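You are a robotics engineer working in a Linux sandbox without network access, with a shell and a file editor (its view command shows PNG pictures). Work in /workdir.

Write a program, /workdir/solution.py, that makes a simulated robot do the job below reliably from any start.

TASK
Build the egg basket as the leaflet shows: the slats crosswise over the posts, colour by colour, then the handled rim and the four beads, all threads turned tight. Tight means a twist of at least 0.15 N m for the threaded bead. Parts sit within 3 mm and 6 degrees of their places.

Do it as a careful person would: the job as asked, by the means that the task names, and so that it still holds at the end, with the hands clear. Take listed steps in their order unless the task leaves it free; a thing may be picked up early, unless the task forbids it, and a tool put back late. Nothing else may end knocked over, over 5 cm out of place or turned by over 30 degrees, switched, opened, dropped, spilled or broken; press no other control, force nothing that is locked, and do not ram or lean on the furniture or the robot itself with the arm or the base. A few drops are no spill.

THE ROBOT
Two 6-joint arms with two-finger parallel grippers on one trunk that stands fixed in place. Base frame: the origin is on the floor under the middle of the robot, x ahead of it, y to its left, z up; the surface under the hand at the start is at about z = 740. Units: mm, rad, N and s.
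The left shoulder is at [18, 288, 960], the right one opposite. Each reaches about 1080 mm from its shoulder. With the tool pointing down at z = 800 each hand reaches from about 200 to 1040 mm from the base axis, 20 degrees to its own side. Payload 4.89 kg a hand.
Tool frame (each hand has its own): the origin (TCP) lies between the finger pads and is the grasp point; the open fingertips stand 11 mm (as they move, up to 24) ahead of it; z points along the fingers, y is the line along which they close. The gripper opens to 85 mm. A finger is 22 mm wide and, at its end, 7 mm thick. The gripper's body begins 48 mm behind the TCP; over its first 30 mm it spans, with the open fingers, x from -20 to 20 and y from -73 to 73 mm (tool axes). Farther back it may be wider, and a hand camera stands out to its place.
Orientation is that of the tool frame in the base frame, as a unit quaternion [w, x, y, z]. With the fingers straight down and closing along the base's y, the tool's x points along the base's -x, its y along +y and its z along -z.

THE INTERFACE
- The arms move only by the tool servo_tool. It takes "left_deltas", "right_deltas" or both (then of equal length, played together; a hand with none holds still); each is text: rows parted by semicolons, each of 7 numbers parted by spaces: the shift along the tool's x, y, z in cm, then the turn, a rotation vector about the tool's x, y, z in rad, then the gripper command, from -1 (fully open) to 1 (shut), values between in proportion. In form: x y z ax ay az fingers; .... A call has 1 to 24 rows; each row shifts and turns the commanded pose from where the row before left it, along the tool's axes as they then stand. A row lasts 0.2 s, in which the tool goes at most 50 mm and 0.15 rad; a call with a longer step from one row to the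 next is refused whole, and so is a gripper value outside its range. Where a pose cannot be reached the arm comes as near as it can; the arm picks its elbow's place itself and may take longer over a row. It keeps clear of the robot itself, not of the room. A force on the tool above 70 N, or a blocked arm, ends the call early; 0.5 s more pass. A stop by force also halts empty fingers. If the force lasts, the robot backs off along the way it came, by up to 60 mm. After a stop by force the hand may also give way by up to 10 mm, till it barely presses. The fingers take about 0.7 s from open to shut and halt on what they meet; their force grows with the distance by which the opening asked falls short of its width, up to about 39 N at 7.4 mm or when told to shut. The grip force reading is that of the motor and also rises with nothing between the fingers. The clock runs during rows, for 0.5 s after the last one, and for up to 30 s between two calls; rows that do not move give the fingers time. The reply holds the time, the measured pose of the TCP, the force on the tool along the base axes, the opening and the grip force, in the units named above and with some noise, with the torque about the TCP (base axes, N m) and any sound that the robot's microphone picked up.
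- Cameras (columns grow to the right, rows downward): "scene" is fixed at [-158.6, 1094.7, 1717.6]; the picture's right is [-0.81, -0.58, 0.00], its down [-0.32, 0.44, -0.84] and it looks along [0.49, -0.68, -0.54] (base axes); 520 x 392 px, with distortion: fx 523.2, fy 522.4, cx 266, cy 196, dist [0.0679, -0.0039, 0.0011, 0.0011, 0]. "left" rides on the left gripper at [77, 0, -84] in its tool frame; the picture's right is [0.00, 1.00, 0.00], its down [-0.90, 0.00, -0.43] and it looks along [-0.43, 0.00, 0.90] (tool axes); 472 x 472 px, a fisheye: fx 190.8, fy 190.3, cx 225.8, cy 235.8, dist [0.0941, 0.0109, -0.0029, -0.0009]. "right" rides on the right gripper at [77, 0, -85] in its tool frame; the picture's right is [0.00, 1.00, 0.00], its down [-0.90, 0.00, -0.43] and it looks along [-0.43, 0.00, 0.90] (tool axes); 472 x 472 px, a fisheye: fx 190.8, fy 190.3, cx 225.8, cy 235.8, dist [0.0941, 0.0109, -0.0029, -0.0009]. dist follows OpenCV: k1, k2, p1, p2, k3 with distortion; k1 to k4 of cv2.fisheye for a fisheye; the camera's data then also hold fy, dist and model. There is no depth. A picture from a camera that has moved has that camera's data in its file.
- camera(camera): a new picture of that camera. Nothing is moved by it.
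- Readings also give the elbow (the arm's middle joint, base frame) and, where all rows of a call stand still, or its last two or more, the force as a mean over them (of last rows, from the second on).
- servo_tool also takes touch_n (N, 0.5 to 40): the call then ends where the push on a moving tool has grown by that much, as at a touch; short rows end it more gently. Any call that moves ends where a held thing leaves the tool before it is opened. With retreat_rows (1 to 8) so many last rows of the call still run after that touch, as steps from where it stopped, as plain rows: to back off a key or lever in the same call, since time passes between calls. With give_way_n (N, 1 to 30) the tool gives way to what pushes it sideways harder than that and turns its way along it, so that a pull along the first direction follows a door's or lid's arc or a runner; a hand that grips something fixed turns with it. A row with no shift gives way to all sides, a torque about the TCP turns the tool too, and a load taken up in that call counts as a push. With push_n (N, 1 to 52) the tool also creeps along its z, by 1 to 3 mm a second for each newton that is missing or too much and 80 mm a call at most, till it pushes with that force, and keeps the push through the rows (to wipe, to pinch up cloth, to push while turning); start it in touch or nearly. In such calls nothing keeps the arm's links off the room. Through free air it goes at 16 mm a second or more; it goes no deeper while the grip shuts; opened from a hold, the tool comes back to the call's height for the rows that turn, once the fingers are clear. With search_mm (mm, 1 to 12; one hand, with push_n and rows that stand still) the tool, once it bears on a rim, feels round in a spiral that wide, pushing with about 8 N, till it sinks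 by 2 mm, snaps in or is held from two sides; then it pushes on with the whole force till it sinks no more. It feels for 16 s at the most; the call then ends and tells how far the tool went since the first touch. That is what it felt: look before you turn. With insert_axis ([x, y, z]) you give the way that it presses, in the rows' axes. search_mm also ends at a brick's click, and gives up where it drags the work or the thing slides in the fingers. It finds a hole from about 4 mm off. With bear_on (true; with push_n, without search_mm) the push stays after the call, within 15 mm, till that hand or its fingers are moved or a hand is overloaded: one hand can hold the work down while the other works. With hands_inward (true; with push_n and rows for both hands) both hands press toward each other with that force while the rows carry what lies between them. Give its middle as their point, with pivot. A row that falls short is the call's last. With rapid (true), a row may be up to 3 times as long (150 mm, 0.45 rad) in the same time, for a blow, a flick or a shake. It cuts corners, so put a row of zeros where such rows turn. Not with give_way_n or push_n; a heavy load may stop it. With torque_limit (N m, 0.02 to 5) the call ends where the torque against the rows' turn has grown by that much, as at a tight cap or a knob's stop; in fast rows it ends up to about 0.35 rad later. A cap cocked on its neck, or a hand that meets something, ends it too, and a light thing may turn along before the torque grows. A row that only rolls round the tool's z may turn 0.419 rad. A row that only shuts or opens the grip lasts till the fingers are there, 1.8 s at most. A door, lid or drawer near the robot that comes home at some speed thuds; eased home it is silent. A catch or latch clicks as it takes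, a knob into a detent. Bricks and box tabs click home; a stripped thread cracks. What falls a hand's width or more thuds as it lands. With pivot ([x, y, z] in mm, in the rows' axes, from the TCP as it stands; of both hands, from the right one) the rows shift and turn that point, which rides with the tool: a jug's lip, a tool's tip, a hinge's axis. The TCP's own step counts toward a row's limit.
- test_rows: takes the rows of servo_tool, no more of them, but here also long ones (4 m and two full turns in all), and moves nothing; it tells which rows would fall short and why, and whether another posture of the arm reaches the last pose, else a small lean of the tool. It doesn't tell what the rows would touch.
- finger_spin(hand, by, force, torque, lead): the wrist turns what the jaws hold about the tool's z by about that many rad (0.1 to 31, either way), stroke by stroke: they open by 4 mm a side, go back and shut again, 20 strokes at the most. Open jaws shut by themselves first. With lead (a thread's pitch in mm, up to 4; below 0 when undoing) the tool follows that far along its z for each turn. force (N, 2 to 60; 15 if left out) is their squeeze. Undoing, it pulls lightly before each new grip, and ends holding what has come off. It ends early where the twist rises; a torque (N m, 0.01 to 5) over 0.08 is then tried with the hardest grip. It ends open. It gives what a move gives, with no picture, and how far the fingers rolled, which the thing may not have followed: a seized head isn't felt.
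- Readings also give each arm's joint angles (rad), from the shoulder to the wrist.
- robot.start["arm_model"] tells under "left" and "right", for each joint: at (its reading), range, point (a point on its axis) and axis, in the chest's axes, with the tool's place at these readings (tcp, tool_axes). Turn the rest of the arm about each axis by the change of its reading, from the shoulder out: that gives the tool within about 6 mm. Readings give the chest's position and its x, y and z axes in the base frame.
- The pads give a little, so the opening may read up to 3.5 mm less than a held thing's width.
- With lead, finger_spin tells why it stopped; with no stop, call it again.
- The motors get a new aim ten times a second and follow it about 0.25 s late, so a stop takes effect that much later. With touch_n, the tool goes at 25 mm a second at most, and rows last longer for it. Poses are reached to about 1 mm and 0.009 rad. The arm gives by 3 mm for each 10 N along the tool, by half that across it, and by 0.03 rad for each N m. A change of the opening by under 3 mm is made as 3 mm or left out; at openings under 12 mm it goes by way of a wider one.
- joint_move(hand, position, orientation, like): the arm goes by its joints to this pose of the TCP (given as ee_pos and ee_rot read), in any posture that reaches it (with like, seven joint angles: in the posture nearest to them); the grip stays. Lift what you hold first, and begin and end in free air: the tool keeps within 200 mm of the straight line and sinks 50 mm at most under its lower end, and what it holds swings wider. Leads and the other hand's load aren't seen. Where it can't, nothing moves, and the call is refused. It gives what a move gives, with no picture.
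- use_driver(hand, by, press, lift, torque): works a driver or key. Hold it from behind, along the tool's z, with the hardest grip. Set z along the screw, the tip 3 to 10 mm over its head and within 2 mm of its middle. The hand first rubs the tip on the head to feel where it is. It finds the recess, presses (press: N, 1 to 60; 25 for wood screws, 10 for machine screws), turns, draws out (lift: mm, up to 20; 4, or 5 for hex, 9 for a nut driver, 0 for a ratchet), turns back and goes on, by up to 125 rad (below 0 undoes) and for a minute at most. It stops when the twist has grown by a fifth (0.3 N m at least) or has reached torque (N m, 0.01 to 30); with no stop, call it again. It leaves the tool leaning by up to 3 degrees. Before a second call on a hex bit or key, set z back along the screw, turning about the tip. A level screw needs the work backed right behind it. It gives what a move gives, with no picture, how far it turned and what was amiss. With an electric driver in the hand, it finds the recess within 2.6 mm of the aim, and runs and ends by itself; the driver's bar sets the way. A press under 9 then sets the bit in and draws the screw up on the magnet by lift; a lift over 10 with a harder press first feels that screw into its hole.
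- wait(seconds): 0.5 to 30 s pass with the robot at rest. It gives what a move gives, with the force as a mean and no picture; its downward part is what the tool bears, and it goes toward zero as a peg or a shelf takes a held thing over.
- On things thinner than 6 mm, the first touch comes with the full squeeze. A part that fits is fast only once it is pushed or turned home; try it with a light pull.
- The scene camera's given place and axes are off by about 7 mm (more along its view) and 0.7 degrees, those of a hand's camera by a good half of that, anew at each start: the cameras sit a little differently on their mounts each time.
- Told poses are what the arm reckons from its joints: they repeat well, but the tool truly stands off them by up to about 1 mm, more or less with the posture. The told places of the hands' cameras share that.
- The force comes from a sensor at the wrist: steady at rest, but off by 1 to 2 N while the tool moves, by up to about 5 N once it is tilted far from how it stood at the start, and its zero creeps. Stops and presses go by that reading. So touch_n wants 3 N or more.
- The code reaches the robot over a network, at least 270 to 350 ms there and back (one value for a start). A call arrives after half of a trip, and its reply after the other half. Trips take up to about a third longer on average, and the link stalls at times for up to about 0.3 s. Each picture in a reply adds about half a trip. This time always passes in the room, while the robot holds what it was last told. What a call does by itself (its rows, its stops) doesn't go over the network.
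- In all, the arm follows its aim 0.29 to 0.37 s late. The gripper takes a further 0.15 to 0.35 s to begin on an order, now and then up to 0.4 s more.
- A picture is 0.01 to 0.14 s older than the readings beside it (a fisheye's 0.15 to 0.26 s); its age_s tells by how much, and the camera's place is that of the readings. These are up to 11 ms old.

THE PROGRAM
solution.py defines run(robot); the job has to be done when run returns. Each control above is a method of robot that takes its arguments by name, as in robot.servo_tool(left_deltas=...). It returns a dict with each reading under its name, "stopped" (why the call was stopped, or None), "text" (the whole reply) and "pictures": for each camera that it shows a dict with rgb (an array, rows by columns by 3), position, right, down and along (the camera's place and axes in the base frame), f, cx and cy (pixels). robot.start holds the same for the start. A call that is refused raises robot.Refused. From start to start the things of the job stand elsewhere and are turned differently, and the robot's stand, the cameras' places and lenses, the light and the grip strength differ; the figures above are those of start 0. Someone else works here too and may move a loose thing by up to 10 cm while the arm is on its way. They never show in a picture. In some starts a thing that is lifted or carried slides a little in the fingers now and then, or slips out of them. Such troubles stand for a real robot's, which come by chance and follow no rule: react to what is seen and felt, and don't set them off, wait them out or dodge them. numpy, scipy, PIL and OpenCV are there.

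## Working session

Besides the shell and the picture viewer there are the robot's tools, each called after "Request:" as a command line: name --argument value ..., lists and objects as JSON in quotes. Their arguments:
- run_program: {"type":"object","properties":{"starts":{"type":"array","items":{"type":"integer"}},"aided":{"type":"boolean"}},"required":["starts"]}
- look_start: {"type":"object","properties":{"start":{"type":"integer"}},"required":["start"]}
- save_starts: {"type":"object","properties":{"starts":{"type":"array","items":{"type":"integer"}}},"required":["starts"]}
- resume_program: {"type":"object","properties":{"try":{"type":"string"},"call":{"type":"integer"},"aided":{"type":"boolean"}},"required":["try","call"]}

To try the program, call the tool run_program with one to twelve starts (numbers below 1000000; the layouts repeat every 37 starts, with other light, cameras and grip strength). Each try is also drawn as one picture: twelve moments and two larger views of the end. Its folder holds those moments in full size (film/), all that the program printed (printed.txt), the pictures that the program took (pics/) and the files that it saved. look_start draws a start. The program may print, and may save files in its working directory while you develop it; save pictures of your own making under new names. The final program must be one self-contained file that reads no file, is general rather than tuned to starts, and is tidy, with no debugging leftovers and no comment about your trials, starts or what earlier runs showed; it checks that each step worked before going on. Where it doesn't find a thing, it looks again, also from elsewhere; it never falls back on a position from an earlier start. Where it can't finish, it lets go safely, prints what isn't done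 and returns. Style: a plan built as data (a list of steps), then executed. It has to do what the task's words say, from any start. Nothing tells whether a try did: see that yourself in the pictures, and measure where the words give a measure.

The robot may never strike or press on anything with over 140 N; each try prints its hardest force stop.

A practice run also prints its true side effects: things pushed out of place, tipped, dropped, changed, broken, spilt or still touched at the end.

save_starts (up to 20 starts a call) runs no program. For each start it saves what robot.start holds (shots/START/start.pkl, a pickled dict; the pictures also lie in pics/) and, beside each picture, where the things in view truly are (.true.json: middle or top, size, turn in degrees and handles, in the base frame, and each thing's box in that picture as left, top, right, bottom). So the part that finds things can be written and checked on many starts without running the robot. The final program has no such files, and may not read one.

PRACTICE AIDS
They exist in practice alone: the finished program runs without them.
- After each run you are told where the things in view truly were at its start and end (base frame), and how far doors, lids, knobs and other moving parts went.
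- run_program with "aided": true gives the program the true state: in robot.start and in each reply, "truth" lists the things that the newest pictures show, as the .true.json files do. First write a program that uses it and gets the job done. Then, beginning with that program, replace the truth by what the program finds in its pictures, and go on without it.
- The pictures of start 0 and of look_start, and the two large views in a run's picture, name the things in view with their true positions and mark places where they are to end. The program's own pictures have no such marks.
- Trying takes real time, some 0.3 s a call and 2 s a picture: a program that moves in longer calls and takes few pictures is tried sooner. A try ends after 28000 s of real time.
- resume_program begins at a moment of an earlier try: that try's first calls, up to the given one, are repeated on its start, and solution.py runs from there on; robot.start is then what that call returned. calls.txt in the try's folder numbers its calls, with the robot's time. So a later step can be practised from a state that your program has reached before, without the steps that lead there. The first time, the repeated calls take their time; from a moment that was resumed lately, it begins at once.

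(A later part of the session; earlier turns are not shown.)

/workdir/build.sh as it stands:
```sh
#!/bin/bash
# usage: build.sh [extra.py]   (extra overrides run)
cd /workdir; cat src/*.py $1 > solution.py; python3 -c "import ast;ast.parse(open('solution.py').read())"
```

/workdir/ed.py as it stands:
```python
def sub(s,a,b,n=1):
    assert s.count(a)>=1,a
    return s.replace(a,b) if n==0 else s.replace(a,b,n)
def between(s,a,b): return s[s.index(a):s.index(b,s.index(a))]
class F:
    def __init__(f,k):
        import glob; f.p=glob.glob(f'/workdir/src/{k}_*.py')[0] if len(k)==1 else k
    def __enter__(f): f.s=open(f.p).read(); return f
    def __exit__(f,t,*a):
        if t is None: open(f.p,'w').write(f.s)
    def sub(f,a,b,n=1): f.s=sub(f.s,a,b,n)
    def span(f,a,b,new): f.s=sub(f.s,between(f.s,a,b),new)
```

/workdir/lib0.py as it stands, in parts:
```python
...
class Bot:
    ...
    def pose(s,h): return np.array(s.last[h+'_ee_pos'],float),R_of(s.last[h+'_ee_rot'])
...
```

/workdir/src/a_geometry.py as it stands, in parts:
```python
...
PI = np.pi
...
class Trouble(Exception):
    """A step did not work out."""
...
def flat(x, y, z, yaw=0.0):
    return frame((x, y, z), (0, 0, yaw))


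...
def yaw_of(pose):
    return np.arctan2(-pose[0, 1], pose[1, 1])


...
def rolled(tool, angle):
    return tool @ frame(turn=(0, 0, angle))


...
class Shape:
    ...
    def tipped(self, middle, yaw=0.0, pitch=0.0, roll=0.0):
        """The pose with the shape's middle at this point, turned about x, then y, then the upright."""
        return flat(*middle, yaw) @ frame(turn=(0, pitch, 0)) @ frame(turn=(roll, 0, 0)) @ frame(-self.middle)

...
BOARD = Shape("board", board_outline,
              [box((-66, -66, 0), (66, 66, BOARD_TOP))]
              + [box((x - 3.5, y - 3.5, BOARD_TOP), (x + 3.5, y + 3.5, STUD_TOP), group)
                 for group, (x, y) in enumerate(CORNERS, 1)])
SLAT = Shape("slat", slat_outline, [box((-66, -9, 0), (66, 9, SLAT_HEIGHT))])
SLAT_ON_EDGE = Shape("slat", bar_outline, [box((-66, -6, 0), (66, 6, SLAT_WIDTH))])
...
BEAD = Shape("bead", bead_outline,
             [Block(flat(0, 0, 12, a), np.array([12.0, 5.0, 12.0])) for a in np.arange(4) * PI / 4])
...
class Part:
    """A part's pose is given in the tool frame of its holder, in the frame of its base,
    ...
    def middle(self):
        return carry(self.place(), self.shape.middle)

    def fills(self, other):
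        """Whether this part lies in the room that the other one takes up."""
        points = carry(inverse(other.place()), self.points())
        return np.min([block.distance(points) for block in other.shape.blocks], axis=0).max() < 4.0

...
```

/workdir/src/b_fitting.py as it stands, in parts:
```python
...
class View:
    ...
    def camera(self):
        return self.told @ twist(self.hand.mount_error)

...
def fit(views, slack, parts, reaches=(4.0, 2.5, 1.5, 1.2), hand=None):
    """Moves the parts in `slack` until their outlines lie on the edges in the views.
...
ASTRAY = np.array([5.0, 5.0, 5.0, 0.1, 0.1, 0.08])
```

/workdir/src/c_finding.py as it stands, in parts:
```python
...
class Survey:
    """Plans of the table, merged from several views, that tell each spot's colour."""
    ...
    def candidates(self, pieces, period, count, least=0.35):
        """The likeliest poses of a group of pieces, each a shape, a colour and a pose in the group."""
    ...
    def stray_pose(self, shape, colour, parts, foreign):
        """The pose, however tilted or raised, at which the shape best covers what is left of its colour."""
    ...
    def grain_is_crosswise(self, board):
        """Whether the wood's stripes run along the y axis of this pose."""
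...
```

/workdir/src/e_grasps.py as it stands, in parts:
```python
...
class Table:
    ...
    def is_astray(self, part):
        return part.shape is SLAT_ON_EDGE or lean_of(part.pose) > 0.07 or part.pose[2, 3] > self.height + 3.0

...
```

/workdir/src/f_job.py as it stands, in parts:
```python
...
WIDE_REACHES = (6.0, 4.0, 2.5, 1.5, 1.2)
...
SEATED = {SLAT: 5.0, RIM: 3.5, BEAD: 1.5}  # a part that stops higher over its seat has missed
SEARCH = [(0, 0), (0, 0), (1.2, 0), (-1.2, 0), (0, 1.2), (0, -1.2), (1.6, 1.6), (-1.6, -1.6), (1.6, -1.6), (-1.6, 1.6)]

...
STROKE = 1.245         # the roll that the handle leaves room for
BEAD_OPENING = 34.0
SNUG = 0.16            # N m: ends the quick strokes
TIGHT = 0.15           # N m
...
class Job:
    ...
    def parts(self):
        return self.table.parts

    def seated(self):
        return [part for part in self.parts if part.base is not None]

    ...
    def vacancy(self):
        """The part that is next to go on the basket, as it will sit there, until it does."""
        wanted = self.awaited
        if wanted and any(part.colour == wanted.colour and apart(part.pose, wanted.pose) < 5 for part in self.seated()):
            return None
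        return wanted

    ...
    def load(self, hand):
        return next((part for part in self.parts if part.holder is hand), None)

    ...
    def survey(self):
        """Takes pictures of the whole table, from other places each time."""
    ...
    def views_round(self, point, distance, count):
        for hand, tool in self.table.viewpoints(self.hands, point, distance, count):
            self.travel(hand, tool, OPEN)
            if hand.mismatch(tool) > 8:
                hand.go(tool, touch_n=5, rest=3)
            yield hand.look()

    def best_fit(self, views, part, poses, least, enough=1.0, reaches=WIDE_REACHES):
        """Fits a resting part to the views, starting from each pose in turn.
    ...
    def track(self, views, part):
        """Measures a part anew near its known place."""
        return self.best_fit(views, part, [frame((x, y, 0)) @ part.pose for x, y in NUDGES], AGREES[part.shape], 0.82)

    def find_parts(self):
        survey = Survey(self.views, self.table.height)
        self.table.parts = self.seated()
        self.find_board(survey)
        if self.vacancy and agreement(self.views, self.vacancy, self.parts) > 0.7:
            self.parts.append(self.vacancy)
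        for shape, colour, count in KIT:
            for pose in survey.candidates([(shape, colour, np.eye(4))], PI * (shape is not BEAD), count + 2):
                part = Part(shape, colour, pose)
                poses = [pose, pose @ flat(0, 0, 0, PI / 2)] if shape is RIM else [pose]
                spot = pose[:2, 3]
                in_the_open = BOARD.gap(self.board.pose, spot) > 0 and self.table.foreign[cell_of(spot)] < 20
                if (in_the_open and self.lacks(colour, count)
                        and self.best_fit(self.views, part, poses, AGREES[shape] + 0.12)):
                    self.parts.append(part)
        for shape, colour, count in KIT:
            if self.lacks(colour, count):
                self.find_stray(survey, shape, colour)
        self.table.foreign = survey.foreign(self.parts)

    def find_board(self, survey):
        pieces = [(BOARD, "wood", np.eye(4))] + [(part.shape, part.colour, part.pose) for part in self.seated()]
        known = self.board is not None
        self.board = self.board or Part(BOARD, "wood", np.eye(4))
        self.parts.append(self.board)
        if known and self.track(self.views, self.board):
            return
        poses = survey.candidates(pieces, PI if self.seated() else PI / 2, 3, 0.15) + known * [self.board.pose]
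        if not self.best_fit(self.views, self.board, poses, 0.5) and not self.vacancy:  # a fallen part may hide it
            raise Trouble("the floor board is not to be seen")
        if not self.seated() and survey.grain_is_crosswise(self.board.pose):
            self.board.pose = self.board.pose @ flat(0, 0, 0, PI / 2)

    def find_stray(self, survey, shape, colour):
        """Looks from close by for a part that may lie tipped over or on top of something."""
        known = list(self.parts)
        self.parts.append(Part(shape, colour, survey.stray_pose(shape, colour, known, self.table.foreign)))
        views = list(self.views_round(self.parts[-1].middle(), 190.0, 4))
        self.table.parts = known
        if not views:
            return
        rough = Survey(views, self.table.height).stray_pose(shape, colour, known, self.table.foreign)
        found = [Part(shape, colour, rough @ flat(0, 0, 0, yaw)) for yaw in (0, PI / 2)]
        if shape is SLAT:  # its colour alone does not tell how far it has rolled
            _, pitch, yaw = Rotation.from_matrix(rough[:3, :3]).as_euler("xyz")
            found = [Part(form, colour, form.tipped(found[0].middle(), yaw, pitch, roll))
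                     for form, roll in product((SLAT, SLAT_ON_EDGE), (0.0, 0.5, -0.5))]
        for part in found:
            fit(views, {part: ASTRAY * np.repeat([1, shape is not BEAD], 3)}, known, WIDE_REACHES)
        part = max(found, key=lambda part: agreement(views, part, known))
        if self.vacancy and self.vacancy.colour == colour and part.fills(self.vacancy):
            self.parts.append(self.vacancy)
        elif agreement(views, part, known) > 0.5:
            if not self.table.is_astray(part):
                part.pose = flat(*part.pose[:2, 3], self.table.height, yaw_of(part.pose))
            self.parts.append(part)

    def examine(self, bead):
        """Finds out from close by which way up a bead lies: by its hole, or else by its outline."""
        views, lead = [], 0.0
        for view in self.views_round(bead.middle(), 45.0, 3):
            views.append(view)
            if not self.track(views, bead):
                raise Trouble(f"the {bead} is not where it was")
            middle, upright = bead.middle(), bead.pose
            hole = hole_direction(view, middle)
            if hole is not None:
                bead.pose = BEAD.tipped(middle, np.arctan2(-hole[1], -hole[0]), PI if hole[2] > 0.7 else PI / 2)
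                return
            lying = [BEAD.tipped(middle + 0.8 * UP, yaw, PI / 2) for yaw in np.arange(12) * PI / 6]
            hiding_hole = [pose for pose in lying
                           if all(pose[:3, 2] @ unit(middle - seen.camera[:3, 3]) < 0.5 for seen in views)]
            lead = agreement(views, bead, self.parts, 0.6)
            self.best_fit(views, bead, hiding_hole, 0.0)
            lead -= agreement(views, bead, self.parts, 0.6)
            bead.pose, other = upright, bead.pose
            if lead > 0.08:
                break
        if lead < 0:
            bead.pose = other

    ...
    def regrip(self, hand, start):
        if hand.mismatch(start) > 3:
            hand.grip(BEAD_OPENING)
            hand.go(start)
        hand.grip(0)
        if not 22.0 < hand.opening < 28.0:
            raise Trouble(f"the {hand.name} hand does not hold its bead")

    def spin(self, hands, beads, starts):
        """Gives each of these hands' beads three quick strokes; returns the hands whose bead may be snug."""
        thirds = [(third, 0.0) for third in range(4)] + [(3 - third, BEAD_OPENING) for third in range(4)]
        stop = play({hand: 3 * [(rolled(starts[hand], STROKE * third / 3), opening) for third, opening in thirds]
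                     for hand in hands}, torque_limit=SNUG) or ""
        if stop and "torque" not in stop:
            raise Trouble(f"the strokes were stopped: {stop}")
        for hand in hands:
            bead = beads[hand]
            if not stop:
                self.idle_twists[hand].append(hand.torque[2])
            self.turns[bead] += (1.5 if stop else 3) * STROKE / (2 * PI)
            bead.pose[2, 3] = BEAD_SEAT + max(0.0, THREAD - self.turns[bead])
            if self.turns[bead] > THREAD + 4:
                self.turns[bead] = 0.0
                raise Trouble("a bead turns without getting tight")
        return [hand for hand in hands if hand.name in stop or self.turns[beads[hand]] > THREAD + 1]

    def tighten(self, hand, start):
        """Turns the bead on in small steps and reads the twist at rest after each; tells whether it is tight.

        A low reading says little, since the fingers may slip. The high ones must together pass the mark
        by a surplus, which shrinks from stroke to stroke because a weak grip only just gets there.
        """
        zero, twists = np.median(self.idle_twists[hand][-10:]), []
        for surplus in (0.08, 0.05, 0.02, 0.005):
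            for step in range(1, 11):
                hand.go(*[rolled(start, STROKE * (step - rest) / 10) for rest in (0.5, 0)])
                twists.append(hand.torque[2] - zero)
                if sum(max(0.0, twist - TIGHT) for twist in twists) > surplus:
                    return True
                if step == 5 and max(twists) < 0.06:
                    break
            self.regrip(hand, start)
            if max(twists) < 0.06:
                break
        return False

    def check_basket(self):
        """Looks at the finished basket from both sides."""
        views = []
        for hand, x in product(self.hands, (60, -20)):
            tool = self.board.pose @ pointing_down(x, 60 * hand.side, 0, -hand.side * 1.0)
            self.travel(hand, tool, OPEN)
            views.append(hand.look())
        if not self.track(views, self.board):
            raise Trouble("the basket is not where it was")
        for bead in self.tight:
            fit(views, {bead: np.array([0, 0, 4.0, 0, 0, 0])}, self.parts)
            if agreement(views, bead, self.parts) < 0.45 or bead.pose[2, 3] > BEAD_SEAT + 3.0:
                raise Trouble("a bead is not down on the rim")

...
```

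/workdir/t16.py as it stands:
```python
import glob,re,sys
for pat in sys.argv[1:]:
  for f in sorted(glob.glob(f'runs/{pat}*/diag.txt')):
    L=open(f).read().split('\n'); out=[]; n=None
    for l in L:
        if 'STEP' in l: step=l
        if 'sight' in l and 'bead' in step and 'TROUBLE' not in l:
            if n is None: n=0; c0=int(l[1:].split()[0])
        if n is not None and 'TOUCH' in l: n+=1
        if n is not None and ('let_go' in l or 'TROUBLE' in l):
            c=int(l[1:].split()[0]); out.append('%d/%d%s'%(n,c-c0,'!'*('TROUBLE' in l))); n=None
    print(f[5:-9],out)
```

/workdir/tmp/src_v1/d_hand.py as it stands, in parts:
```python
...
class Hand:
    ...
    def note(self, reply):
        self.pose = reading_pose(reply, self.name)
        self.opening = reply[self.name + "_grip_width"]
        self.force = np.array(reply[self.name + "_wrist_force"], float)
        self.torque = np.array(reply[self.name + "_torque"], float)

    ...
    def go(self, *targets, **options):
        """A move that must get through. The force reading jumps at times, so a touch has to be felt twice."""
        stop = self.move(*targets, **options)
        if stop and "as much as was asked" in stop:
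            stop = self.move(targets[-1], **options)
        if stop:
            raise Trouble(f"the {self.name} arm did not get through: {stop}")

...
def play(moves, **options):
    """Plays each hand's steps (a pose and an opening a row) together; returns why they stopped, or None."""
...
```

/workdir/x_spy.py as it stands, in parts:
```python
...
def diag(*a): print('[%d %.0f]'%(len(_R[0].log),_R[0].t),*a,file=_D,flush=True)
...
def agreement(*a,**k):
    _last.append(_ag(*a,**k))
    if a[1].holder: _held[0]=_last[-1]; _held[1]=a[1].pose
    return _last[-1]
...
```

```bash
cd /workdir; python3 t16.py 019; for r in runs/019_*; do echo -n "$r "; python3 - $r <<'EOF'
import sys,re
o=[]
for l in open(sys.argv[1]+'/diag.txt'):
    m=re.search(r'tighten (\w+) (\w+) zero (\S+) (\[.*?\])',l)
    if m: o.append('%s%.2f'%('' if m[2]=='True' else 'F',max(eval(m[4]))-float(m[3])))
print(*o)
EOF
done; sed -n '/STEP start the near right/,/STEP tighten/p' runs/019_start12/diag.txt | cut -c1-170
```

```text
019_start12 ['1/5', '1/5', '4/17', '10/40!', '4/17']
019_start13 ['1/5', '1/5', '1/5', '1/5']
019_start14 ['1/5', '2/12', '1/5', '1/5']
019_start15 ['1/5', '1/5', '5/21', '1/5']
019_start16 ['1/5', '1/5', '1/5', '1/5']
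019_start17 ['0/5', '4/17', '1/5', '4/17']
019_start18 ['0/5', '1/5', '0/5', '4/17']
019_start19 ['4/17', '1/5', '4/17', '1/5']
019_start20 ['1/5', '1/5', '1/5', '1/5']
019_start21 ['1/5', '1/5', '1/5', '1/5']
019_start22 ['1/5', '1/5', '0/5', '1/5']
019_start23 ['1/5', '1/5', '3/13', '1/5']
runs/019_start12 0.30 0.27 0.24 0.25
runs/019_start13 0.29 0.27 0.20 0.23
runs/019_start14 0.27 0.23 0.28 0.32
runs/019_start15 0.22 0.21 0.23 0.22
runs/019_start16 F0.02 F0.02 0.26 0.24 F0.04 0.23 0.29
runs/019_start17 0.19 0.20 0.29 0.25
runs/019_start18 0.20 0.21 0.20 0.24
runs/019_start19 F0.03 0.26 0.29 0.27 0.27
runs/019_start20 0.17 0.17 F0.15 0.17 0.16
runs/019_start21 0.28 0.28 0.20 0.27
runs/019_start22 0.26 0.31 F0.01 0.22 0.36
runs/019_start23 F0.04 0.26 0.28 0.30 0.27
[269 585] STEP start the near right bead
[272 594]   track blue bead True [0.98] (912.7 -25.1 740.2|0.0 0.0 30.0)
[274 601]   track blue bead True [0.95] (913.0 -24.6 740.2|0.0 0.0 30.0)
[277 608]   take right blue bead w25.5 f[-0.2  0.8 -0.4] in (3.0 -0.2 31.1|-0.5 -168.5 -0.5)
[279 614]   stop row 11 (right hand): TOUCH
[279 614]   let_go blue bead off (1.6 0.8 -0.2|0.0 0.0 0.0) [-0.5  0.7  0.7]
[282 618]   track blue bead True [1.] (810.2 -88.7 740.2|0.0 0.0 30.0)
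[285 627]   track blue bead True [0.91] (810.6 -88.3 740.2|0.0 0.0 30.1)
[285 627]   examine [811. -88. 752.] lean 0 ag [0.6]
[288 633]   track blue bead True [1.] (810.1 -88.9 740.2|0.0 0.0 0.0)
[290 640]   track blue bead True [0.91] (810.5 -88.4 740.2|0.0 0.0 0.0)
[293 646]   take right blue bead w25.5 f[0.8 0.8 0.3] in (0.6 -0.3 30.4|-0.5 180.0 -0.5)
[296 652]   sight (1.0 0.4 30.4|-0.5 180.0 -0.5) 0.95
[298 656]   sight (1.0 0.4 30.4|-0.5 180.0 -0.5) 0.79
[300 659]   stop row 4 (right hand): TOUCH
[302 661]   sight (1.0 0.5 30.4|-0.5 180.0 -0.5) 0.89
[304 664]   stop row 3 (right hand): TOUCH
[306 666]   sight (1.0 0.5 30.4|-0.5 180.0 -0.5) 0.86
[308 669]   stop row 3 (right hand): TOUCH
[310 671]   sight (1.0 0.6 30.4|-0.5 180.0 -0.5) 0.85
[312 675]   stop row 5 (right hand): TOUCH
[314 676]   sight (0.9 0.5 30.4|-0.5 180.0 -0.5) 0.85
[316 680]   stop row 3 (right hand): TOUCH
[318 681]   sight (1.0 0.5 30.4|-0.5 180.0 -0.5) 0.88
[320 685]   stop row 5 (right hand): TOUCH
[322 687]   sight (1.0 0.4 30.4|-0.5 180.0 -0.5) 0.82
[324 690]   stop row 3 (right hand): TOUCH
[326 692]   sight (1.0 0.5 30.4|-0.5 180.0 -0.5) 0.79
[328 696]   stop row 4 (right hand): TOUCH
[330 697]   sight (0.9 0.4 30.4|-0.5 180.0 -0.5) 0.85
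[332 701]   stop row 4 (right hand): TOUCH
[334 702]   sight (1.0 0.4 30.4|-0.5 180.0 -0.5) 0.78
[336 706]   stop row 3 (right hand): TOUCH
[336 706] TROUBLE in put_on : the blue bead does not go over the posts
[341 717]   stop row 15 (right hand): TOUCH
[341 717]   let_go blue bead off (0.1 -0.4 -0.6|-0.1 -0.0 -0.0) [1.3 0.4 2. ]
[360 751]   track wood board True [0.85] (590.2 -0.3 740.2|0.0 0.0 -0.7)
[360 751]   find_parts wo(590 -0) bl(451 -44) ag 0.74 0.63
[363 765]   track blue bead True [0.99] (451.0 -45.0 740.2|0.0 0.0 0.0)
[363 765]   examine [451. -45. 752.] lean 0 ag [0.59]
[366 770]   track blue bead True [1.] (450.8 -45.7 740.2|0.0 0.0 30.0)
[368 777]   track blue bead True [0.98] (450.6 -45.2 740.2|0.0 0.0 30.1)
[371 784]   take right blue bead w25.5 f[ 1.   0.5 -0.4] in (0.3 0.7 30.3|0.1 -179.8 0.1)
[374 788]   sight (0.5 0.4 30.3|0.1 -179.8 0.1) 0.88
[376 791]   sight (0.5 0.5 30.3|0.1 -179.8 0.1) 0.97
[378 795]   stop row 5 (right hand): TOUCH
[380 797]   sight (0.5 0.4 30.3|0.1 -179.8 0.1) 0.76
[382 800]   stop row 3 (right hand): TOUCH
[384 802]   sight (0.5 0.4 30.3|0.1 -179.8 0.1) 0.80
[386 805]   stop row 4 (right hand): TOUCH
[388 807]   sight (0.5 0.4 30.3|0.1 -179.8 0.1) 0.79
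[390 811]   stop row 5 (right hand): TOUCH
[391 813]   let_go blue bead off (-0.7 1.3 -0.2|-0.1 0.1 -22.8) [ 1.1 -1.   3.3]
[395 818]   track wood board True [0.89] (589.4 -1.6 740.2|0.0 0.0 -0.4)
[395 818]   check_seated 1.00
[395 818] STEP tighten the near left and far right beads
```

```bash
cd /workdir && python3 - <<'EOF'
import cv2,glob,numpy as np
ims=[]
for n in range(12,24):
    f=sorted(glob.glob(f'runs/019_start{n}/pics/*right.png'))[3]
    im=cv2.imread(f); ims.append(cv2.rotate(im,cv2.ROTATE_180))
cv2.imwrite('tmp/o.png',np.vstack([np.hstack(ims[i:i+4]) for i in(0,4,8)]))
print(sorted(glob.glob(f'runs/019_start12/film/*')))
EOF
```

```text
['runs/019_start12/film/00_0s.png', 'runs/019_start12/film/01_47s.png', 'runs/019_start12/film/02_101s.png', 'runs/019_start12/film/03_149s.png', 'runs/019_start12/film/04_211s.png', 'runs/019_start12/film/05_292s.png', 'runs/019_start12/film/06_365s.png', 'runs/019_start12/film/07_514s.png', 'runs/019_start12/film/08_705s.png', 'runs/019_start12/film/09_876s.png', 'runs/019_start12/film/10_1035s.png', 'runs/019_start12/film/11_1161s.png']
```

View /workdir/tmp/o.png

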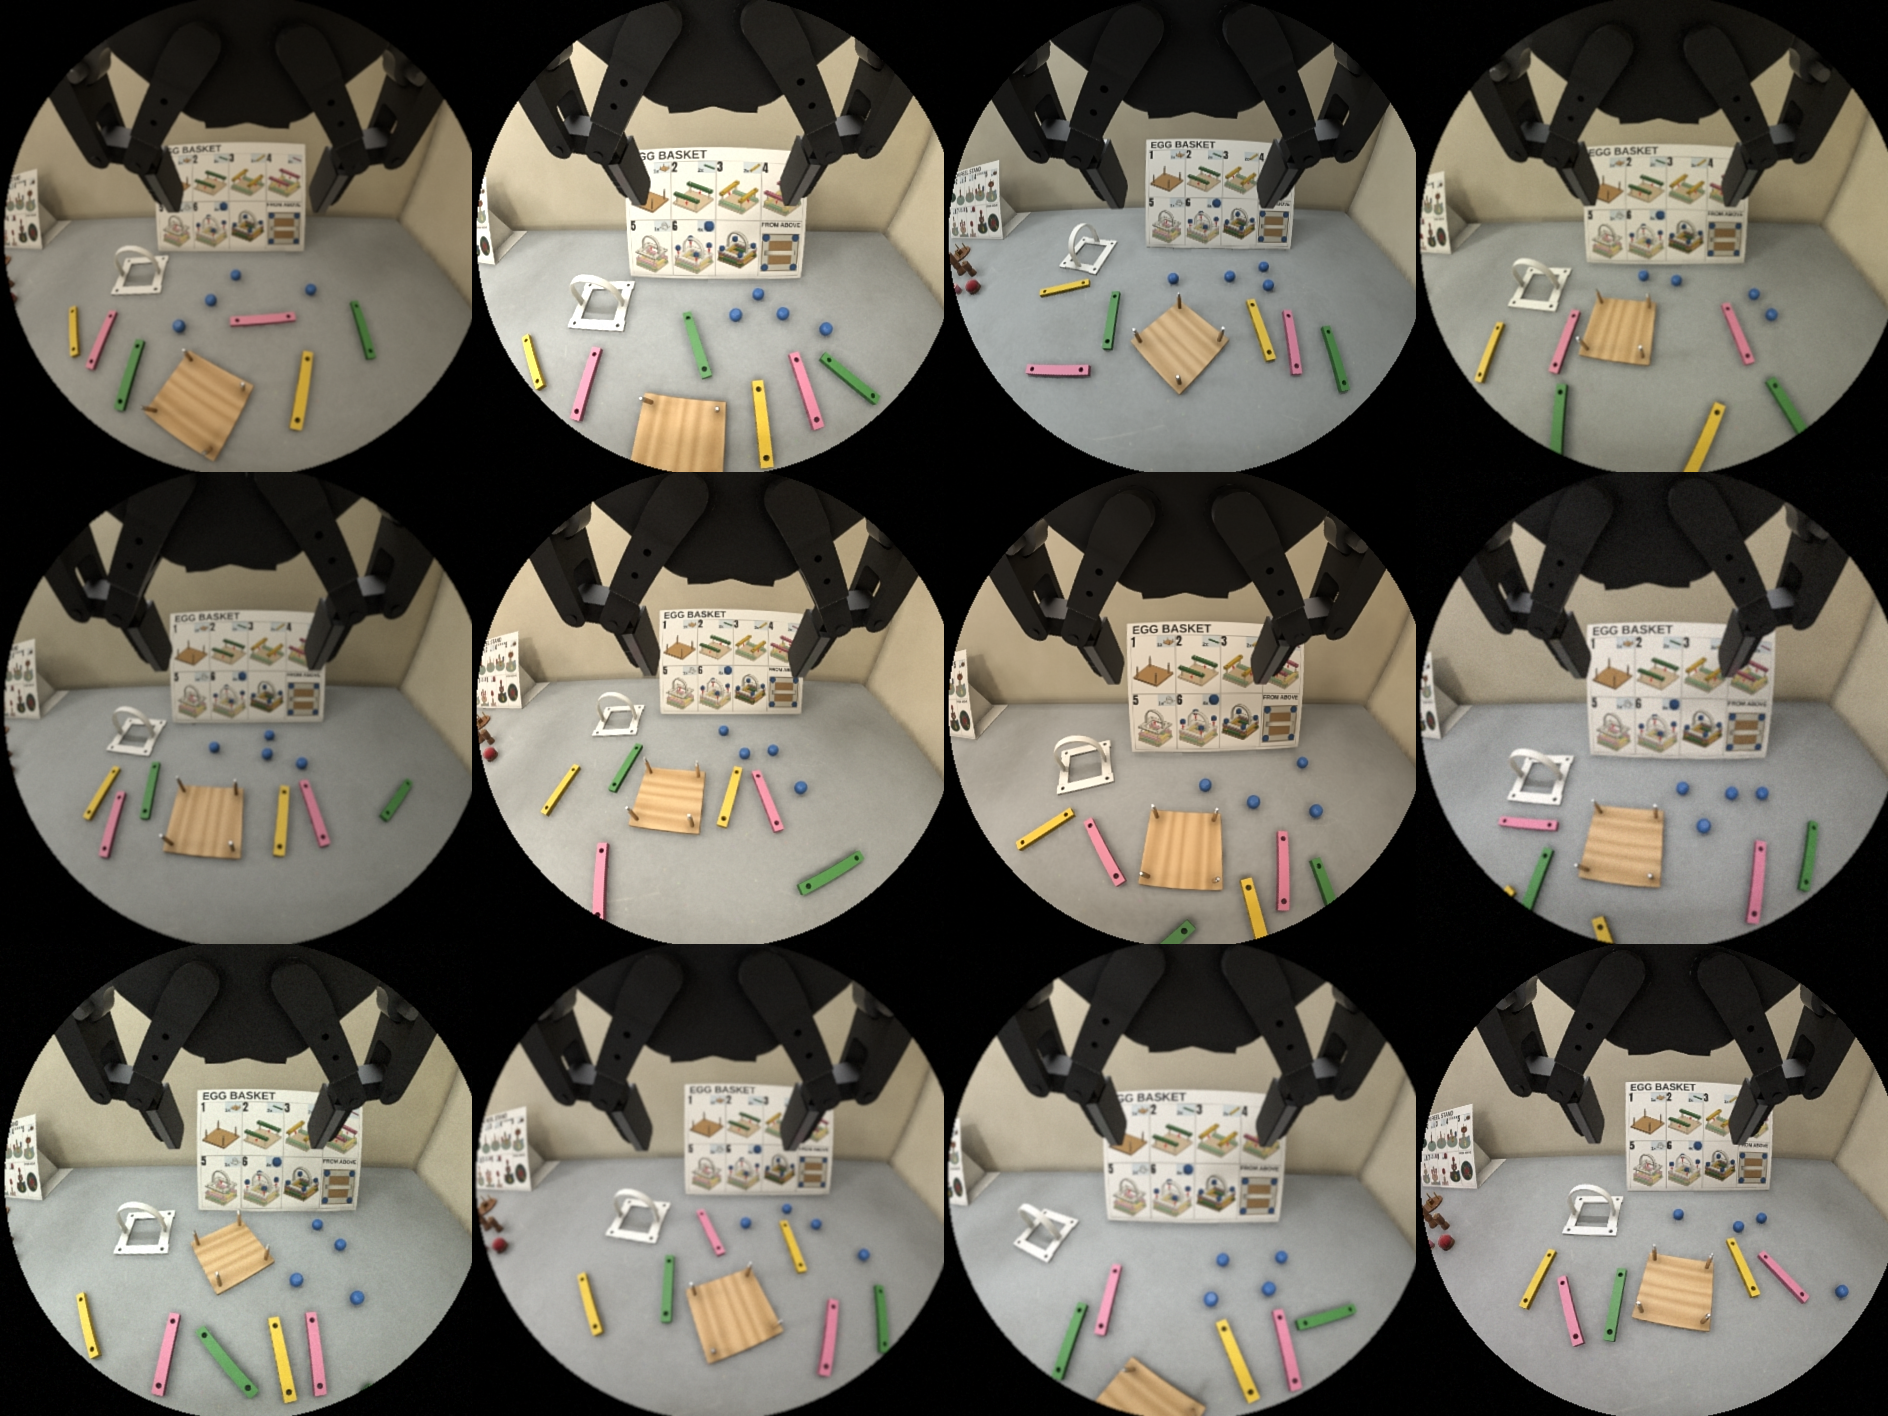

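```bash
cd /workdir && cat > t17.py <<'EOF'
import pickle,glob,numpy as np,re,sys
for r in sys.argv[1:]:
    log,st=pickle.load(open(f'runs/{r}/log2.pkl','rb'))
    first=min(k for k,v in st.items() if v[0].startswith('tighten'))
    line='';W=''
    for i,(n,k,c) in enumerate(log[first:],first):
        if n!='servo_tool': continue
        hs=[h for h in('left','right') if h+'_deltas' in k]
        rows=k[hs[0]+'_deltas'].count(';')+1
        if rows==4 and len(hs)==1 and c[hs[0]+'_grip_width']<28:
            line+=' %s%.0f'%(hs[0][0],100*c[hs[0]+'_torque'][2]); W+=' %.0f/%.1f'%(100*c[hs[0]+'_torque'][2],c[hs[0]+'_grip_width']); g=c[hs[0]+'_gripper_force']
        elif 'torque_limit' in k: line+=' S'+('!' if c['stopped'] else '')
        elif line[-1:]!='|': line+=' [%d]|'%i
    print(r,g,line,'\n',W[:600]); print({k:v[0] for k,v in st.items() if k>=first})
EOF
python3 t17.py 019_start20; grep "tighten [lr]" runs/019_start20/diag.txt | cut -c1-60; cat e3.py
```

```text
019_start20 20.8  [303]| S S S S S S S S S S S! [325]| r11 r2 r0 r12 r14 r12 r8 r4 r9 r15 [341]| r9 r7 r0 r8 r17 r10 r10 r3 r2 r15 [354]| r11 S! [359]| l0 l7 l13 l11 l15 l9 l10 l5 l-2 l13 [372]| l12 l6 l4 l-3 l15 l11 l11 l8 l1 l8 [385]| l12 l11 l9 l0 l13 l18 l12 l7 l3 l6 [398]| l11 [402]| S S S S S S S S S S S! [427]| l13 l8 l3 l5 l13 l11 l9 l7 l2 l14 [443]| l13 l13 l4 l3 l16 l12 l11 l6 l2 l10 [456]| l13 l2 l7 l5 l10 l11 l16 l9 l1 l5 [469]| l16 l13 l9 l5 l3 l13 l15 l9 l5 l0 [482]| S! [486]| l16 l16 l13 l5 l2 l15 l14 l11 l3 l0 [502]| l15 l18 l13 l5 l1 l13 l14 l11 l8 l2 [515]| l14 l17 S [521]| r15 r14 r10 r3 r2 r15 r8 r9 r4 r-1 [532]| r15 r15 r9 r2 r-1 r15 r15 r10 r4 r-2 [545]| r16 r12 r9 r3 r0 r16 [554]| 
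  11/26.0 2/26.0 0/25.7 12/25.7 14/25.7 12/26.0 8/26.0 4/25.7 9/25.7 15/25.7 9/26.0 7/26.0 0/25.7 8/25.7 17/25.7 10/26.0 10/26.0 3/25.7 2/25.7 15/25.7 11/25.7 0/25.1 7/25.7 13/25.7 11/25.7 15/25.7 9/25.7 10/26.0 5/25.7 -2/25.7 13/25.7 12/25.7 6/26.0 4/25.7 -3/25.7 15/25.7 11/25.7 11/26.0 8/26.0 1/25.7 8/25.7 12/25.7 11/26.0 9/26.0 0/25.7 13/25.7 18/25.7 12/26.0 7/26.0 3/25.7 6/25.7 11/25.7 13/26.0 8/26.0 3/25.7 5/25.7 13/25.7 11/25.7 9/26.0 7/25.7 2/25.1 14/25.7 13/25.7 13/26.0 4/26.0 3/25.7 16/25.7 12/25.7 11/26.0 6/26.0 2/25.7 10/25.7 13/25.7 2/26.0 7/26.0 5/25.7 10/25.7 11/25.7 16/26.0 9/26.
{303: 'tighten the near left and far right beads', 405: 'tighten the far left and near right beads', 557: 'check the finished basket'}
[358 895]   tighten right True zero 0.000 [0.09, 0.07, 0.0, 
[402 977]   tighten left True zero 0.010 [0.12, 0.11, 0.09, 
[485 1221]   tighten left False zero 0.010 [0.16, 0.13, 0.09
[520 1285]   tighten left True zero 0.010 [0.18, 0.13, 0.05,
[554 1356]   tighten right True zero 0.000 [0.15, 0.15, 0.1,
RESUME=('015_start1',52)
def EXPERIMENT(j):
    # lay a slat hard against the board, then one on edge against it, and let the plan go on
    for colour,y,roll in(('green',77,0),('green',-78,.9)):
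        p=min([p for p in j.loose() if p.colour==colour and apart(p.pose,j.board.pose)>90],key=lambda p:-p.pose[1,3]*y)
        goal=j.board.pose@flat(0,y,0)
        t=j.table.best_transfer(j.hands,p,alike_poses(SLAT,frame((0,np.sign(y)*25,0))@goal),MOVE); j.take(t)
        g=t.goal
        if roll: g=frame((0,-8,0))@g@SLAT.tipped((0,0,16),0,0,1.0)
        h=t.hand; j.set_down(h,p,g)
        tool=pointing_down(goal[0,3],goal[1,3]+np.sign(y)*65,j.table.height+3+fingertip(0)); j.travel(h,tool,0.); h.go(tool,touch_n=5)
        h.go(frame((0,-np.sign(y)*(65-8-(9 if not roll else 4)),0))@tool,pace=5); h.go(frame((0,np.sign(y)*10,0))@h.aim); j.rise(h); p.pose=goal
    j.recover(); return True
STOP_AT='lay the first yellow'
```

```bash
cd /workdir && python3 -c "
import json,glob
f=glob.glob('shots/0/**/*left*.true.json',recursive=True)[0]; d=json.load(open(f)); print(type(d), str(d)[:600])"
cat > e4.py <<'EOF'
RESUME=('019_start20',303)
def angles(j,tag):
    T={}
    for cam in('left','right'):
        for x in j.robot.camera(camera=cam)['truth']:
            T[(x['name'],tuple(np.round(np.array(x['middle'])/20)))]=x
    b=[x for x in T.values() if 'board' in x['name']]
    diag('ANG',tag,[(x['middle'],[x[k] for k in x if 'turn' in k]) for x in sorted(T.values(),key=lambda x:x['middle'][1]) if 'board' in x['name'] or 'bead' in x['name'] and x['middle'][2]<807])
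def _tighten(j,h,start):
    angles(j,h.name+' snug')
    def slow(n,steps=10):
        for _ in range(n):
            tw=[]
            for step in range(1,steps+1):
                h.go(*[rolled(start,STROKE*(step-rest)/steps) for rest in(.5,0)]); tw.append(h.torque[2])
            j.regrip(h,start); diag('   ',tw)
    def quick(n,parts=3,**o):
        rows=[(k,0.) for k in range(parts+1)]+[(parts,0.)]*2+[(parts,BEAD_OPENING)]+[(parts-parts*k/3,BEAD_OPENING) for k in(1,2,3)]
        for _ in range(n): play({h:[(rolled(start,STROKE*k/parts),op) for k,op in rows]},**o)
        j.regrip(h,start)
    order=['slow','slow','mid','quick','quick','rapid','spin'] if h is j.right else ['quick','quick','slow','mid','spin','rapid']
    for what in order:
        try:
            if what=='slow': slow(1)
            if what=='mid': quick(2,10)
            if what=='quick': quick(3)
            if what=='rapid': quick(3,rapid=True)
            if what=='spin':
                o=j.robot.finger_spin(hand=h.name,by=1.0,force=60,torque=.25); diag(o['text'][-400:]); h.note(o); h.aim=h.pose; h.asked=h.opening; j.regrip(h,start)
        except j.robot.Refused as e: diag('refused',what,e)
        angles(j,h.name+' '+what)
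    return True
Job.tighten=_tighten
STOP_AT='tighten the far left'
EOF
./build.sh "x_spy.py e4.py"
```

```text
<class 'dict'> {'time_s': 0.0, 'things': [{'name': 'basket floor board', 'centre': [625.0, -1.0, 771.0], 'size': [132.0, 132.0, 63.0], 'yaw': 25.0, 'tilt': 0, 'foot_top_z': [740.0, 803.0], 'box': [113, 188, 205, 268]}, {'name': 'basket slat', 'centre': [624.0, 125.0, 746.0], 'size': [132.0, 18.0, 12.0], 'yaw': -175.0, 'tilt': 0, 'foot_top_z': [740.0, 752.0], 'box': [215, 198, 230, 261]}, {'name': 'basket slat', 'centre': [603.0, -286.0, 746.0], 'size': [132.0, 18.0, 12.0], 'yaw': 74.0, 'tilt': 0, 'foot_top_z': [740.0, 752.0], 'box': [30, 213, 75, 236]}, {'name': 'basket slat', 'centre': [597.0, -130.0, 746.0
```

```bash
cd /workdir && python3 - <<'EOF'
from ed import *
with F('e4.py') as f:
    f.span("    T={}\n","def _tighten",'''    T={}
    for cam in('left','right'):
        t=j.robot.camera(camera=cam)['truth']
        for x in (t['things'] if isinstance(t,dict) else t):
            if 'board' in x['name'] or 'bead' in x['name'] and x['centre'][2]<807: T[x['name'][-5:],x['centre'][1]>j.board.pose[1,3] and 'bead' in x['name']]=x['yaw']
    diag('ANG',tag,sorted(T.items()))
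''')
EOF
./build.sh "x_spy.py e4.py"; python3 -c "
import pickle
log,_=pickle.load(open('runs/018_start3/log2.pkl','rb'))
c=[c for n,k,c in log if n=='camera'][-1]; print(c.keys(), str(c['truth'])[:300])"
```

```text
dict_keys(['stopped', 'text', 'taken', 'truth', 'pictures']) [{'name': 'basket floor board', 'centre': [516.0, 18.0, 771.0], 'size': [132.0, 132.0, 63.0], 'yaw': -4.0, 'tilt': 0, 'foot_top_z': [740.0, 803.0]}, {'name': 'basket slat', 'centre': [512.0, -33.0, 755.0], 'size': [132.0, 18.0, 12.0], 'yaw': 176.0, 'tilt': 0, 'foot_top_z': [749.0, 761.0]}, {'name': 
```

Request:
resume_program --try "019_start20" --call 303 --aided true

```text
start 20: the program ran to its end; ended at 1093 s after 149 calls; force stops 0; side effects: none; picture: runs/020_start20/film.png
truly, at the start (base frame, mm): basket floor board middle [815.0, -18.0, 771.0], turned 122.0 degrees; basket slat middle [614.0, -18.0, 746.0], turned -138.0 degrees; basket slat middle [493.0, -263.0, 746.0], turned 27.0 degrees; basket slat middle [618.0, -105.0, 746.0], turned -172.0 degrees; basket slat middle [635.0, 242.0, 746.0], turned 39.0 degrees; basket slat middle [618.0, 76.0, 746.0], turned -3.0 degrees; basket slat middle [622.0, -160.0, 746.0], turned -2.0 degrees; handled basket rim middle [861.0, 191.0, 789.0], turned -83.0 degrees; threaded bead middle [750.0, -145.0, 752.0], turned 143.0 degrees; threaded bead middle [823.0, -259.0, 752.0], turned 23.0 degrees; threaded bead middle [702.0, -256.0, 752.0], turned 72.0 degrees; threaded bead middle [883.0, -220.0, 752.0], turned -8.0 degrees
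truly, at the end (base frame, mm): basket floor board middle [469.0, -14.0, 771.0], turned 170.0 degrees; basket slat middle [460.0, -65.0, 755.0], turned 170.0 degrees; basket slat middle [479.0, 37.0, 755.0], turned -10.0 degrees; basket slat middle [520.0, -23.0, 767.0], turned -100.0 degrees; basket slat middle [418.0, -4.0, 767.0], turned -101.0 degrees; basket slat middle [459.0, -65.0, 779.0], turned -11.0 degrees; basket slat middle [479.0, 37.0, 779.0], turned -11.0 degrees; handled basket rim middle [469.0, -14.0, 834.0], turned -11.0 degrees; threaded bead middle [409.0, -56.0, 811.0], turned 173.0 degrees; threaded bead middle [427.0, 46.0, 805.0], turned -51.0 degrees; threaded bead middle [511.0, -74.0, 805.0], turned 136.0 degrees; threaded bead middle [530.0, 28.0, 811.0], turned -115.0 degrees
```

```bash
cd /workdir && cut -c1-420 runs/020_start20/diag.txt | sed 's/np.True_/L/g; s/np.False_/R/g'
```

```text
[1 708] STEP tighten the near left and far right beads
[5 719]   track wood board True [0.91] (469.6 -14.3 739.7|0.0 0.0 -9.9)
[9 732]   track wood board True [0.9] (469.1 -14.4 739.7|0.0 0.0 -10.6)
[23 834]   stop row 5 (left hand): TORQUE
[31 846] ANG left snug [((' bead', R), 161.0), ((' bead', True), -37.0), (('board', R), 169.0)]
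[37 860] ANG left quick [((' bead', R), 161.0), ((' bead', True), -48.0), (('board', R), 169.0)]
[43 873] ANG left quick [((' bead', R), 162.0), ((' bead', True), -52.0), (('board', R), 169.0)]
[56 899]     [np.float64(0.07), np.float64(0.11), np.float64(0.12), np.float64(0.07), np.float64(0.05), np.float64(0.03), np.float64(0.17), np.float64(0.12), np.float64(0.12), np.float64(0.06)]
[58 899] ANG left slow [((' bead', R), 162.0), ((' bead', True), -53.0), (('board', R), 169.0)]
[63 912] ANG left mid [((' bead', R), 162.0), ((' bead', True), -53.0), (('board', R), 169.0)]
[64 920]   TEXT ['fingers rolled: 0.995', 'strokes: 1']
[64 920] 0]
right_wrist_force: [-0.9, -0.6, -0.3]
right_mean force: [-1.2, -0.66, -0.32]
right_torque: [0.06, -0.09, -0.02]
right_grip_width: 25.7
right_gripper_force: 20.8
right_joint angles: [0.417, 0.429, 0.0, 1.937, 2.365, 1.573, -1.946]
right_elbow: [218.8, -342.0, 1347.0]
chest position: [0.0, 0.0, 960.1]
chest axes: [[1.0, 0.0, 0.0], [0.0, 1.0, 0.0], [0.0, 0.0, 1.0]]
fingers rolled: 0.995
strokes: 1
[69 927] ANG left spin [((' bead', R), 163.0), ((' bead', True), -54.0), (('board', R), 169.0)]
[75 940] ANG left rapid [((' bead', R), 163.0), ((' bead', True), -55.0), (('board', R), 169.0)]
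[76 943]   stop row 4 (right hand): TORQUE
[81 948] ANG right snug [((' bead', R), 149.0), ((' bead', True), -54.0), (('board', R), 170.0)]
[94 974]     [np.float64(0.07), np.float64(0.01), np.float64(0.04), np.float64(0.14), np.float64(0.1), np.float64(0.06), np.float64(0.05), np.float64(0.0), np.float64(0.15), np.float64(0.12)]
[96 974] ANG right slow [((' bead', R), 147.0), ((' bead', True), -54.0), (('board', R), 170.0)]
[109 999]     [np.float64(0.08), np.float64(0.03), np.float64(-0.03), np.float64(0.14), np.float64(0.11), np.float64(0.08), np.float64(0.05), np.float64(0.01), np.float64(0.13), np.float64(0.11)]
[111 999] ANG right slow [((' bead', R), 145.0), ((' bead', True), -53.0), (('board', False), 170.0)]
[116 1012] ANG right mid [((' bead', R), 144.0), ((' bead', True), -53.0), (('board', R), 170.0)]
[122 1026] ANG right quick [((' bead', R), 139.0), ((' bead', True), -52.0), (('board', False), 170.0)]
[128 1041] ANG right quick [((' bead', R), 138.0), ((' bead', True), -51.0), (('board', False), 170.0)]
[134 1054] ANG right rapid [((' bead', R), 136.0), ((' bead', True), -51.0), (('board', False), 169.0)]
[135 1063]   TEXT ['fingers rolled: 0.995', 'strokes: 1']
[135 1063] 2]
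right_wrist_force: [-0.5, -0.4, -0.8]
right_mean force: [-0.65, -0.21, -0.65]
right_torque: [0.04, -0.07, -0.01]
right_grip_width: 38.1
right_gripper_force: 0.1
right_joint angles: [0.414, 0.428, 0.0, 1.939, 2.368, 1.567, -0.946]
right_elbow: [218.9, -343.0, 1347.2]
chest position: [0.0, 0.0, 960.1]
chest axes: [[1.0, 0.0, 0.0], [0.0, 1.0, 0.0], [0.0, 0.0, 1.0]]
fingers rolled: 0.995
strokes: 1
[140 1069] ANG right spin [((' bead', R), 136.0), ((' bead', True), -51.0), (('board', False), 170.0)]
[143 1077] STEP tighten the far left and near right beads
```

```bash
cd /workdir && python3 - <<'EOF'
import glob,re,numpy as np,collections
from scipy.spatial.transform import Rotation
rows=collections.defaultdict(list)
for f in sorted(glob.glob('runs/01[89]_*/diag.txt')):
    n=None
    for l in open(f):
        if 'STEP' in l: step=l.split('STEP ')[1].strip(); n=None
        m=re.search(r'take (\w+) blue',l)
        if m: hand=m[1]; n=None
        if 'sight' in l and 'bead' in step and 'TROUBLE' not in l and n is None: n=0; c0=int(l[1:].split()[0])
        m=re.search(r'let_go blue bead off \((\S+) (\S+) (\S+)\|.*? (\S+)\) \[(.*)\]',l)
        if m and n is not None:
            if abs(float(m[4]))>10:
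                c=int(l[1:].split()[0]); rows[step,hand].append(((c-c0-1)//4,float(m[1]),float(m[2])))
            n=None
for k,v in sorted(rows.items()):
    a=np.array(v); print(k,len(v),'idx',a[:,0].astype(int),'mean off (tool-ish frame)',a[:,1:].mean(0).round(2),a[:,1:].std(0).round(2))
EOF
```

```text
('start the far left bead', 'left') 7 idx [3 2 4 1 4 1 3] mean off (tool-ish frame) [0.06 0.43] [0.47 0.87]
('start the far left bead', 'right') 15 idx [1 1 1 2 1 1 1 1 1 1 5 1 1 1 1] mean off (tool-ish frame) [0.12 0.32] [0.46 0.42]
('start the far right bead', 'right') 21 idx [1 1 2 1 2 4 1 1 1 1 1 2 1 1 4 1 1 1 1 1 1] mean off (tool-ish frame) [ 0.04 -0.05] [0.4  0.75]
('start the near left bead', 'left') 6 idx [1 1 1 1 1 1] mean off (tool-ish frame) [0.03 0.43] [0.31 0.43]
('start the near left bead', 'right') 16 idx [2 1 1 1 1 1 1 1 1 1 1 4 1 1 1 1] mean off (tool-ish frame) [-0.01 -0.1 ] [0.41 0.41]
('start the near right bead', 'left') 1 idx [1] mean off (tool-ish frame) [0.4 0.3] [0. 0.]
('start the near right bead', 'right') 20 idx [1 1 1 4 2 1 2 1 1 4 1 1 1 4 4 1 1 1 1 1] mean off (tool-ish frame) [ 0.   -0.07] [0.55 0.64]
```

```bash
cd /workdir; grep -h -m1 "find_parts" runs/01[389]_*/diag.txt | sed 's/.* ag //' | cut -c1-4 | sort | tr '\n' ' '; grep -n "def find_parts" -A62 src/f_job.py | head -5; python3 - <<'EOF'
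from ed import *
with F('f') as f:
    f.sub('''SEARCH = [(0, 0), (0, 0), (1.2, 0), (-1.2, 0), (0, 1.2), (0, -1.2), (1.6, 1.6), (-1.6, -1.6), (1.6, -1.6), (-1.6, 1.6)]''',
'''SEARCH = [(0, 0), (0, 0), (-1.2, 0), (1.2, 0), (0, 1.2), (0, -1.2), (-1.3, 1.3), (-1.3, -1.3), (1.3, -1.3), (1.3, 1.3),
          (2.4, 0), (0, 2.4), (-2.4, 0), (0, -2.4)]''')
    f.span('''    def spin(self''','''        for hand in hands:
            bead = beads[hand]''','''    def quick_strokes(self, starts, limit):
        """Three strokes by each of these hands; returns the message of a stop at the twist's limit, or ""."""
        thirds = [(third, 0.0) for third in range(4)] + [(3 - third, BEAD_OPENING) for third in range(4)]
        stop = play({hand: 3 * [(rolled(start, STROKE * third / 3), opening) for third, opening in thirds]
                     for hand, start in starts.items()}, torque_limit=limit) or ""
        if stop and "torque" not in stop:
            raise Trouble(f"the strokes were stopped: {stop}")
        return stop

    def spin(self, hands, beads, starts):
        """Runs these hands' beads down some way; returns the hands whose bead may be snug."""
        stop = self.quick_strokes({hand: starts[hand] for hand in hands}, SNUG)
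''')
    f.sub('''or ""."""''','''if any."""''')
    f.span('''        A low reading says little''','''    def check_basket''','''        A low reading says little, since the fingers may slip. The high ones must together pass the mark by a
        surplus. A weak grip only just gets there: it is helped by quick strokes, and less is asked of it.
        """
        zero, twists = np.median(self.idle_twists[hand][-10:]), []
        for surplus, helpings in ((0.08, 0), (0.08, 0), (0.04, 2), (0.02, 1), (0.005, 1)):
            for _ in range(helpings):
                self.quick_strokes({hand: start}, 2 * TIGHT)
                self.regrip(hand, start)
            for step in range(1, 11):
                hand.go(*[rolled(start, STROKE * (step - rest) / 10) for rest in (0.5, 0)])
                twists.append(hand.torque[2] - zero)
                if sum(max(0.0, twist - TIGHT) for twist in twists) > surplus:
                    return True
                if step == 5 and max(twists) < 0.06:
                    break
            self.regrip(hand, start)
            if max(twists) < 0.06:
                break
        return False

''')
    # stray board
    f.sub('''                self.find_stray(survey, shape, colour)
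''','''                self.parts.extend(self.find_stray(survey, shape, colour))
''')
    f.span('''    def find_board(self''','''    def examine(''','''    def find_board(self, survey):
        pieces = [(BOARD, "wood", np.eye(4))] + [(part.shape, part.colour, part.pose) for part in self.seated()]
        board = self.board or Part(BOARD, "wood", np.eye(4))
        if self.awaited:
            self.parts.append(board)
            if not self.track(self.views, board):  # it has been moved, or a fallen part hides it
                self.best_fit(self.views, board, survey.candidates(pieces, PI, 3, 0.15) + [board.pose], 0.5)
            if self.seated():
                return
        else:
            if not self.best_fit(self.views, board, survey.candidates(pieces, PI / 2, 3, 0.15), 0.75):
                board = next(iter(self.find_stray(survey, BOARD, "wood")), None)
            if board is None:
                raise Trouble("the floor board is not to be seen")
            self.parts.append(board)
        if survey.grain_is_crosswise(board.pose):
            board.pose = board.pose @ flat(0, 0, 0, PI / 2)
        self.board = board

    def find_stray(self, survey, shape, colour):
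        """Looks from close by for a part that may lie tipped over or on top of something; yields it if it is there."""
        known = list(self.parts)
        self.parts.append(Part(shape, colour, survey.stray_pose(shape, colour, known, self.table.foreign)))
        views = list(self.views_round(self.parts[-1].middle(), 190.0, 4))
        self.parts.pop()
        if not views:
            return
        rough = Survey(views, self.table.height).stray_pose(shape, colour, known, self.table.foreign)
        found = [Part(shape, colour, rough @ flat(0, 0, 0, yaw)) for yaw in (0, PI / 2)]
        if shape is SLAT:  # its colour alone does not tell how far it has rolled
            _, pitch, yaw = Rotation.from_matrix(rough[:3, :3]).as_euler("xyz")
            found = [Part(form, colour, form.tipped(found[0].middle(), yaw, pitch, roll))
                     for form, roll in product((SLAT, SLAT_ON_EDGE), (0.0, 0.5, -0.5))]
        for part in found:
            fit(views, {part: ASTRAY * np.repeat([1, shape is not BEAD], 3)}, known, WIDE_REACHES)
        part = max(found, key=lambda part: agreement(views, part, known))
        if self.vacancy and self.vacancy.colour == colour and part.fills(self.vacancy):
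            yield self.vacancy
        elif agreement(views, part, known) > 0.5:
            if not self.table.is_astray(part):
                part.pose = flat(*part.pose[:2, 3], self.table.height, yaw_of(part.pose))
            yield part

''')
EOF
```

```text
0.70 0.73 0.74 0.77 0.77 0.77 0.80 0.82 0.82 0.83 0.83 0.83 0.84 0.84 0.84 0.85 0.86 0.86 0.86 0.86 0.87 0.87 0.88 0.88 0.88 0.88 0.89 0.90 0.91 0.91 165:    def find_parts(self):
166-        survey = Survey(self.views, self.table.height)
167-        self.table.parts = self.seated()
168-        self.find_board(survey)
169-        if self.vacancy and agreement(self.views, self.vacancy, self.parts) > 0.7:
```

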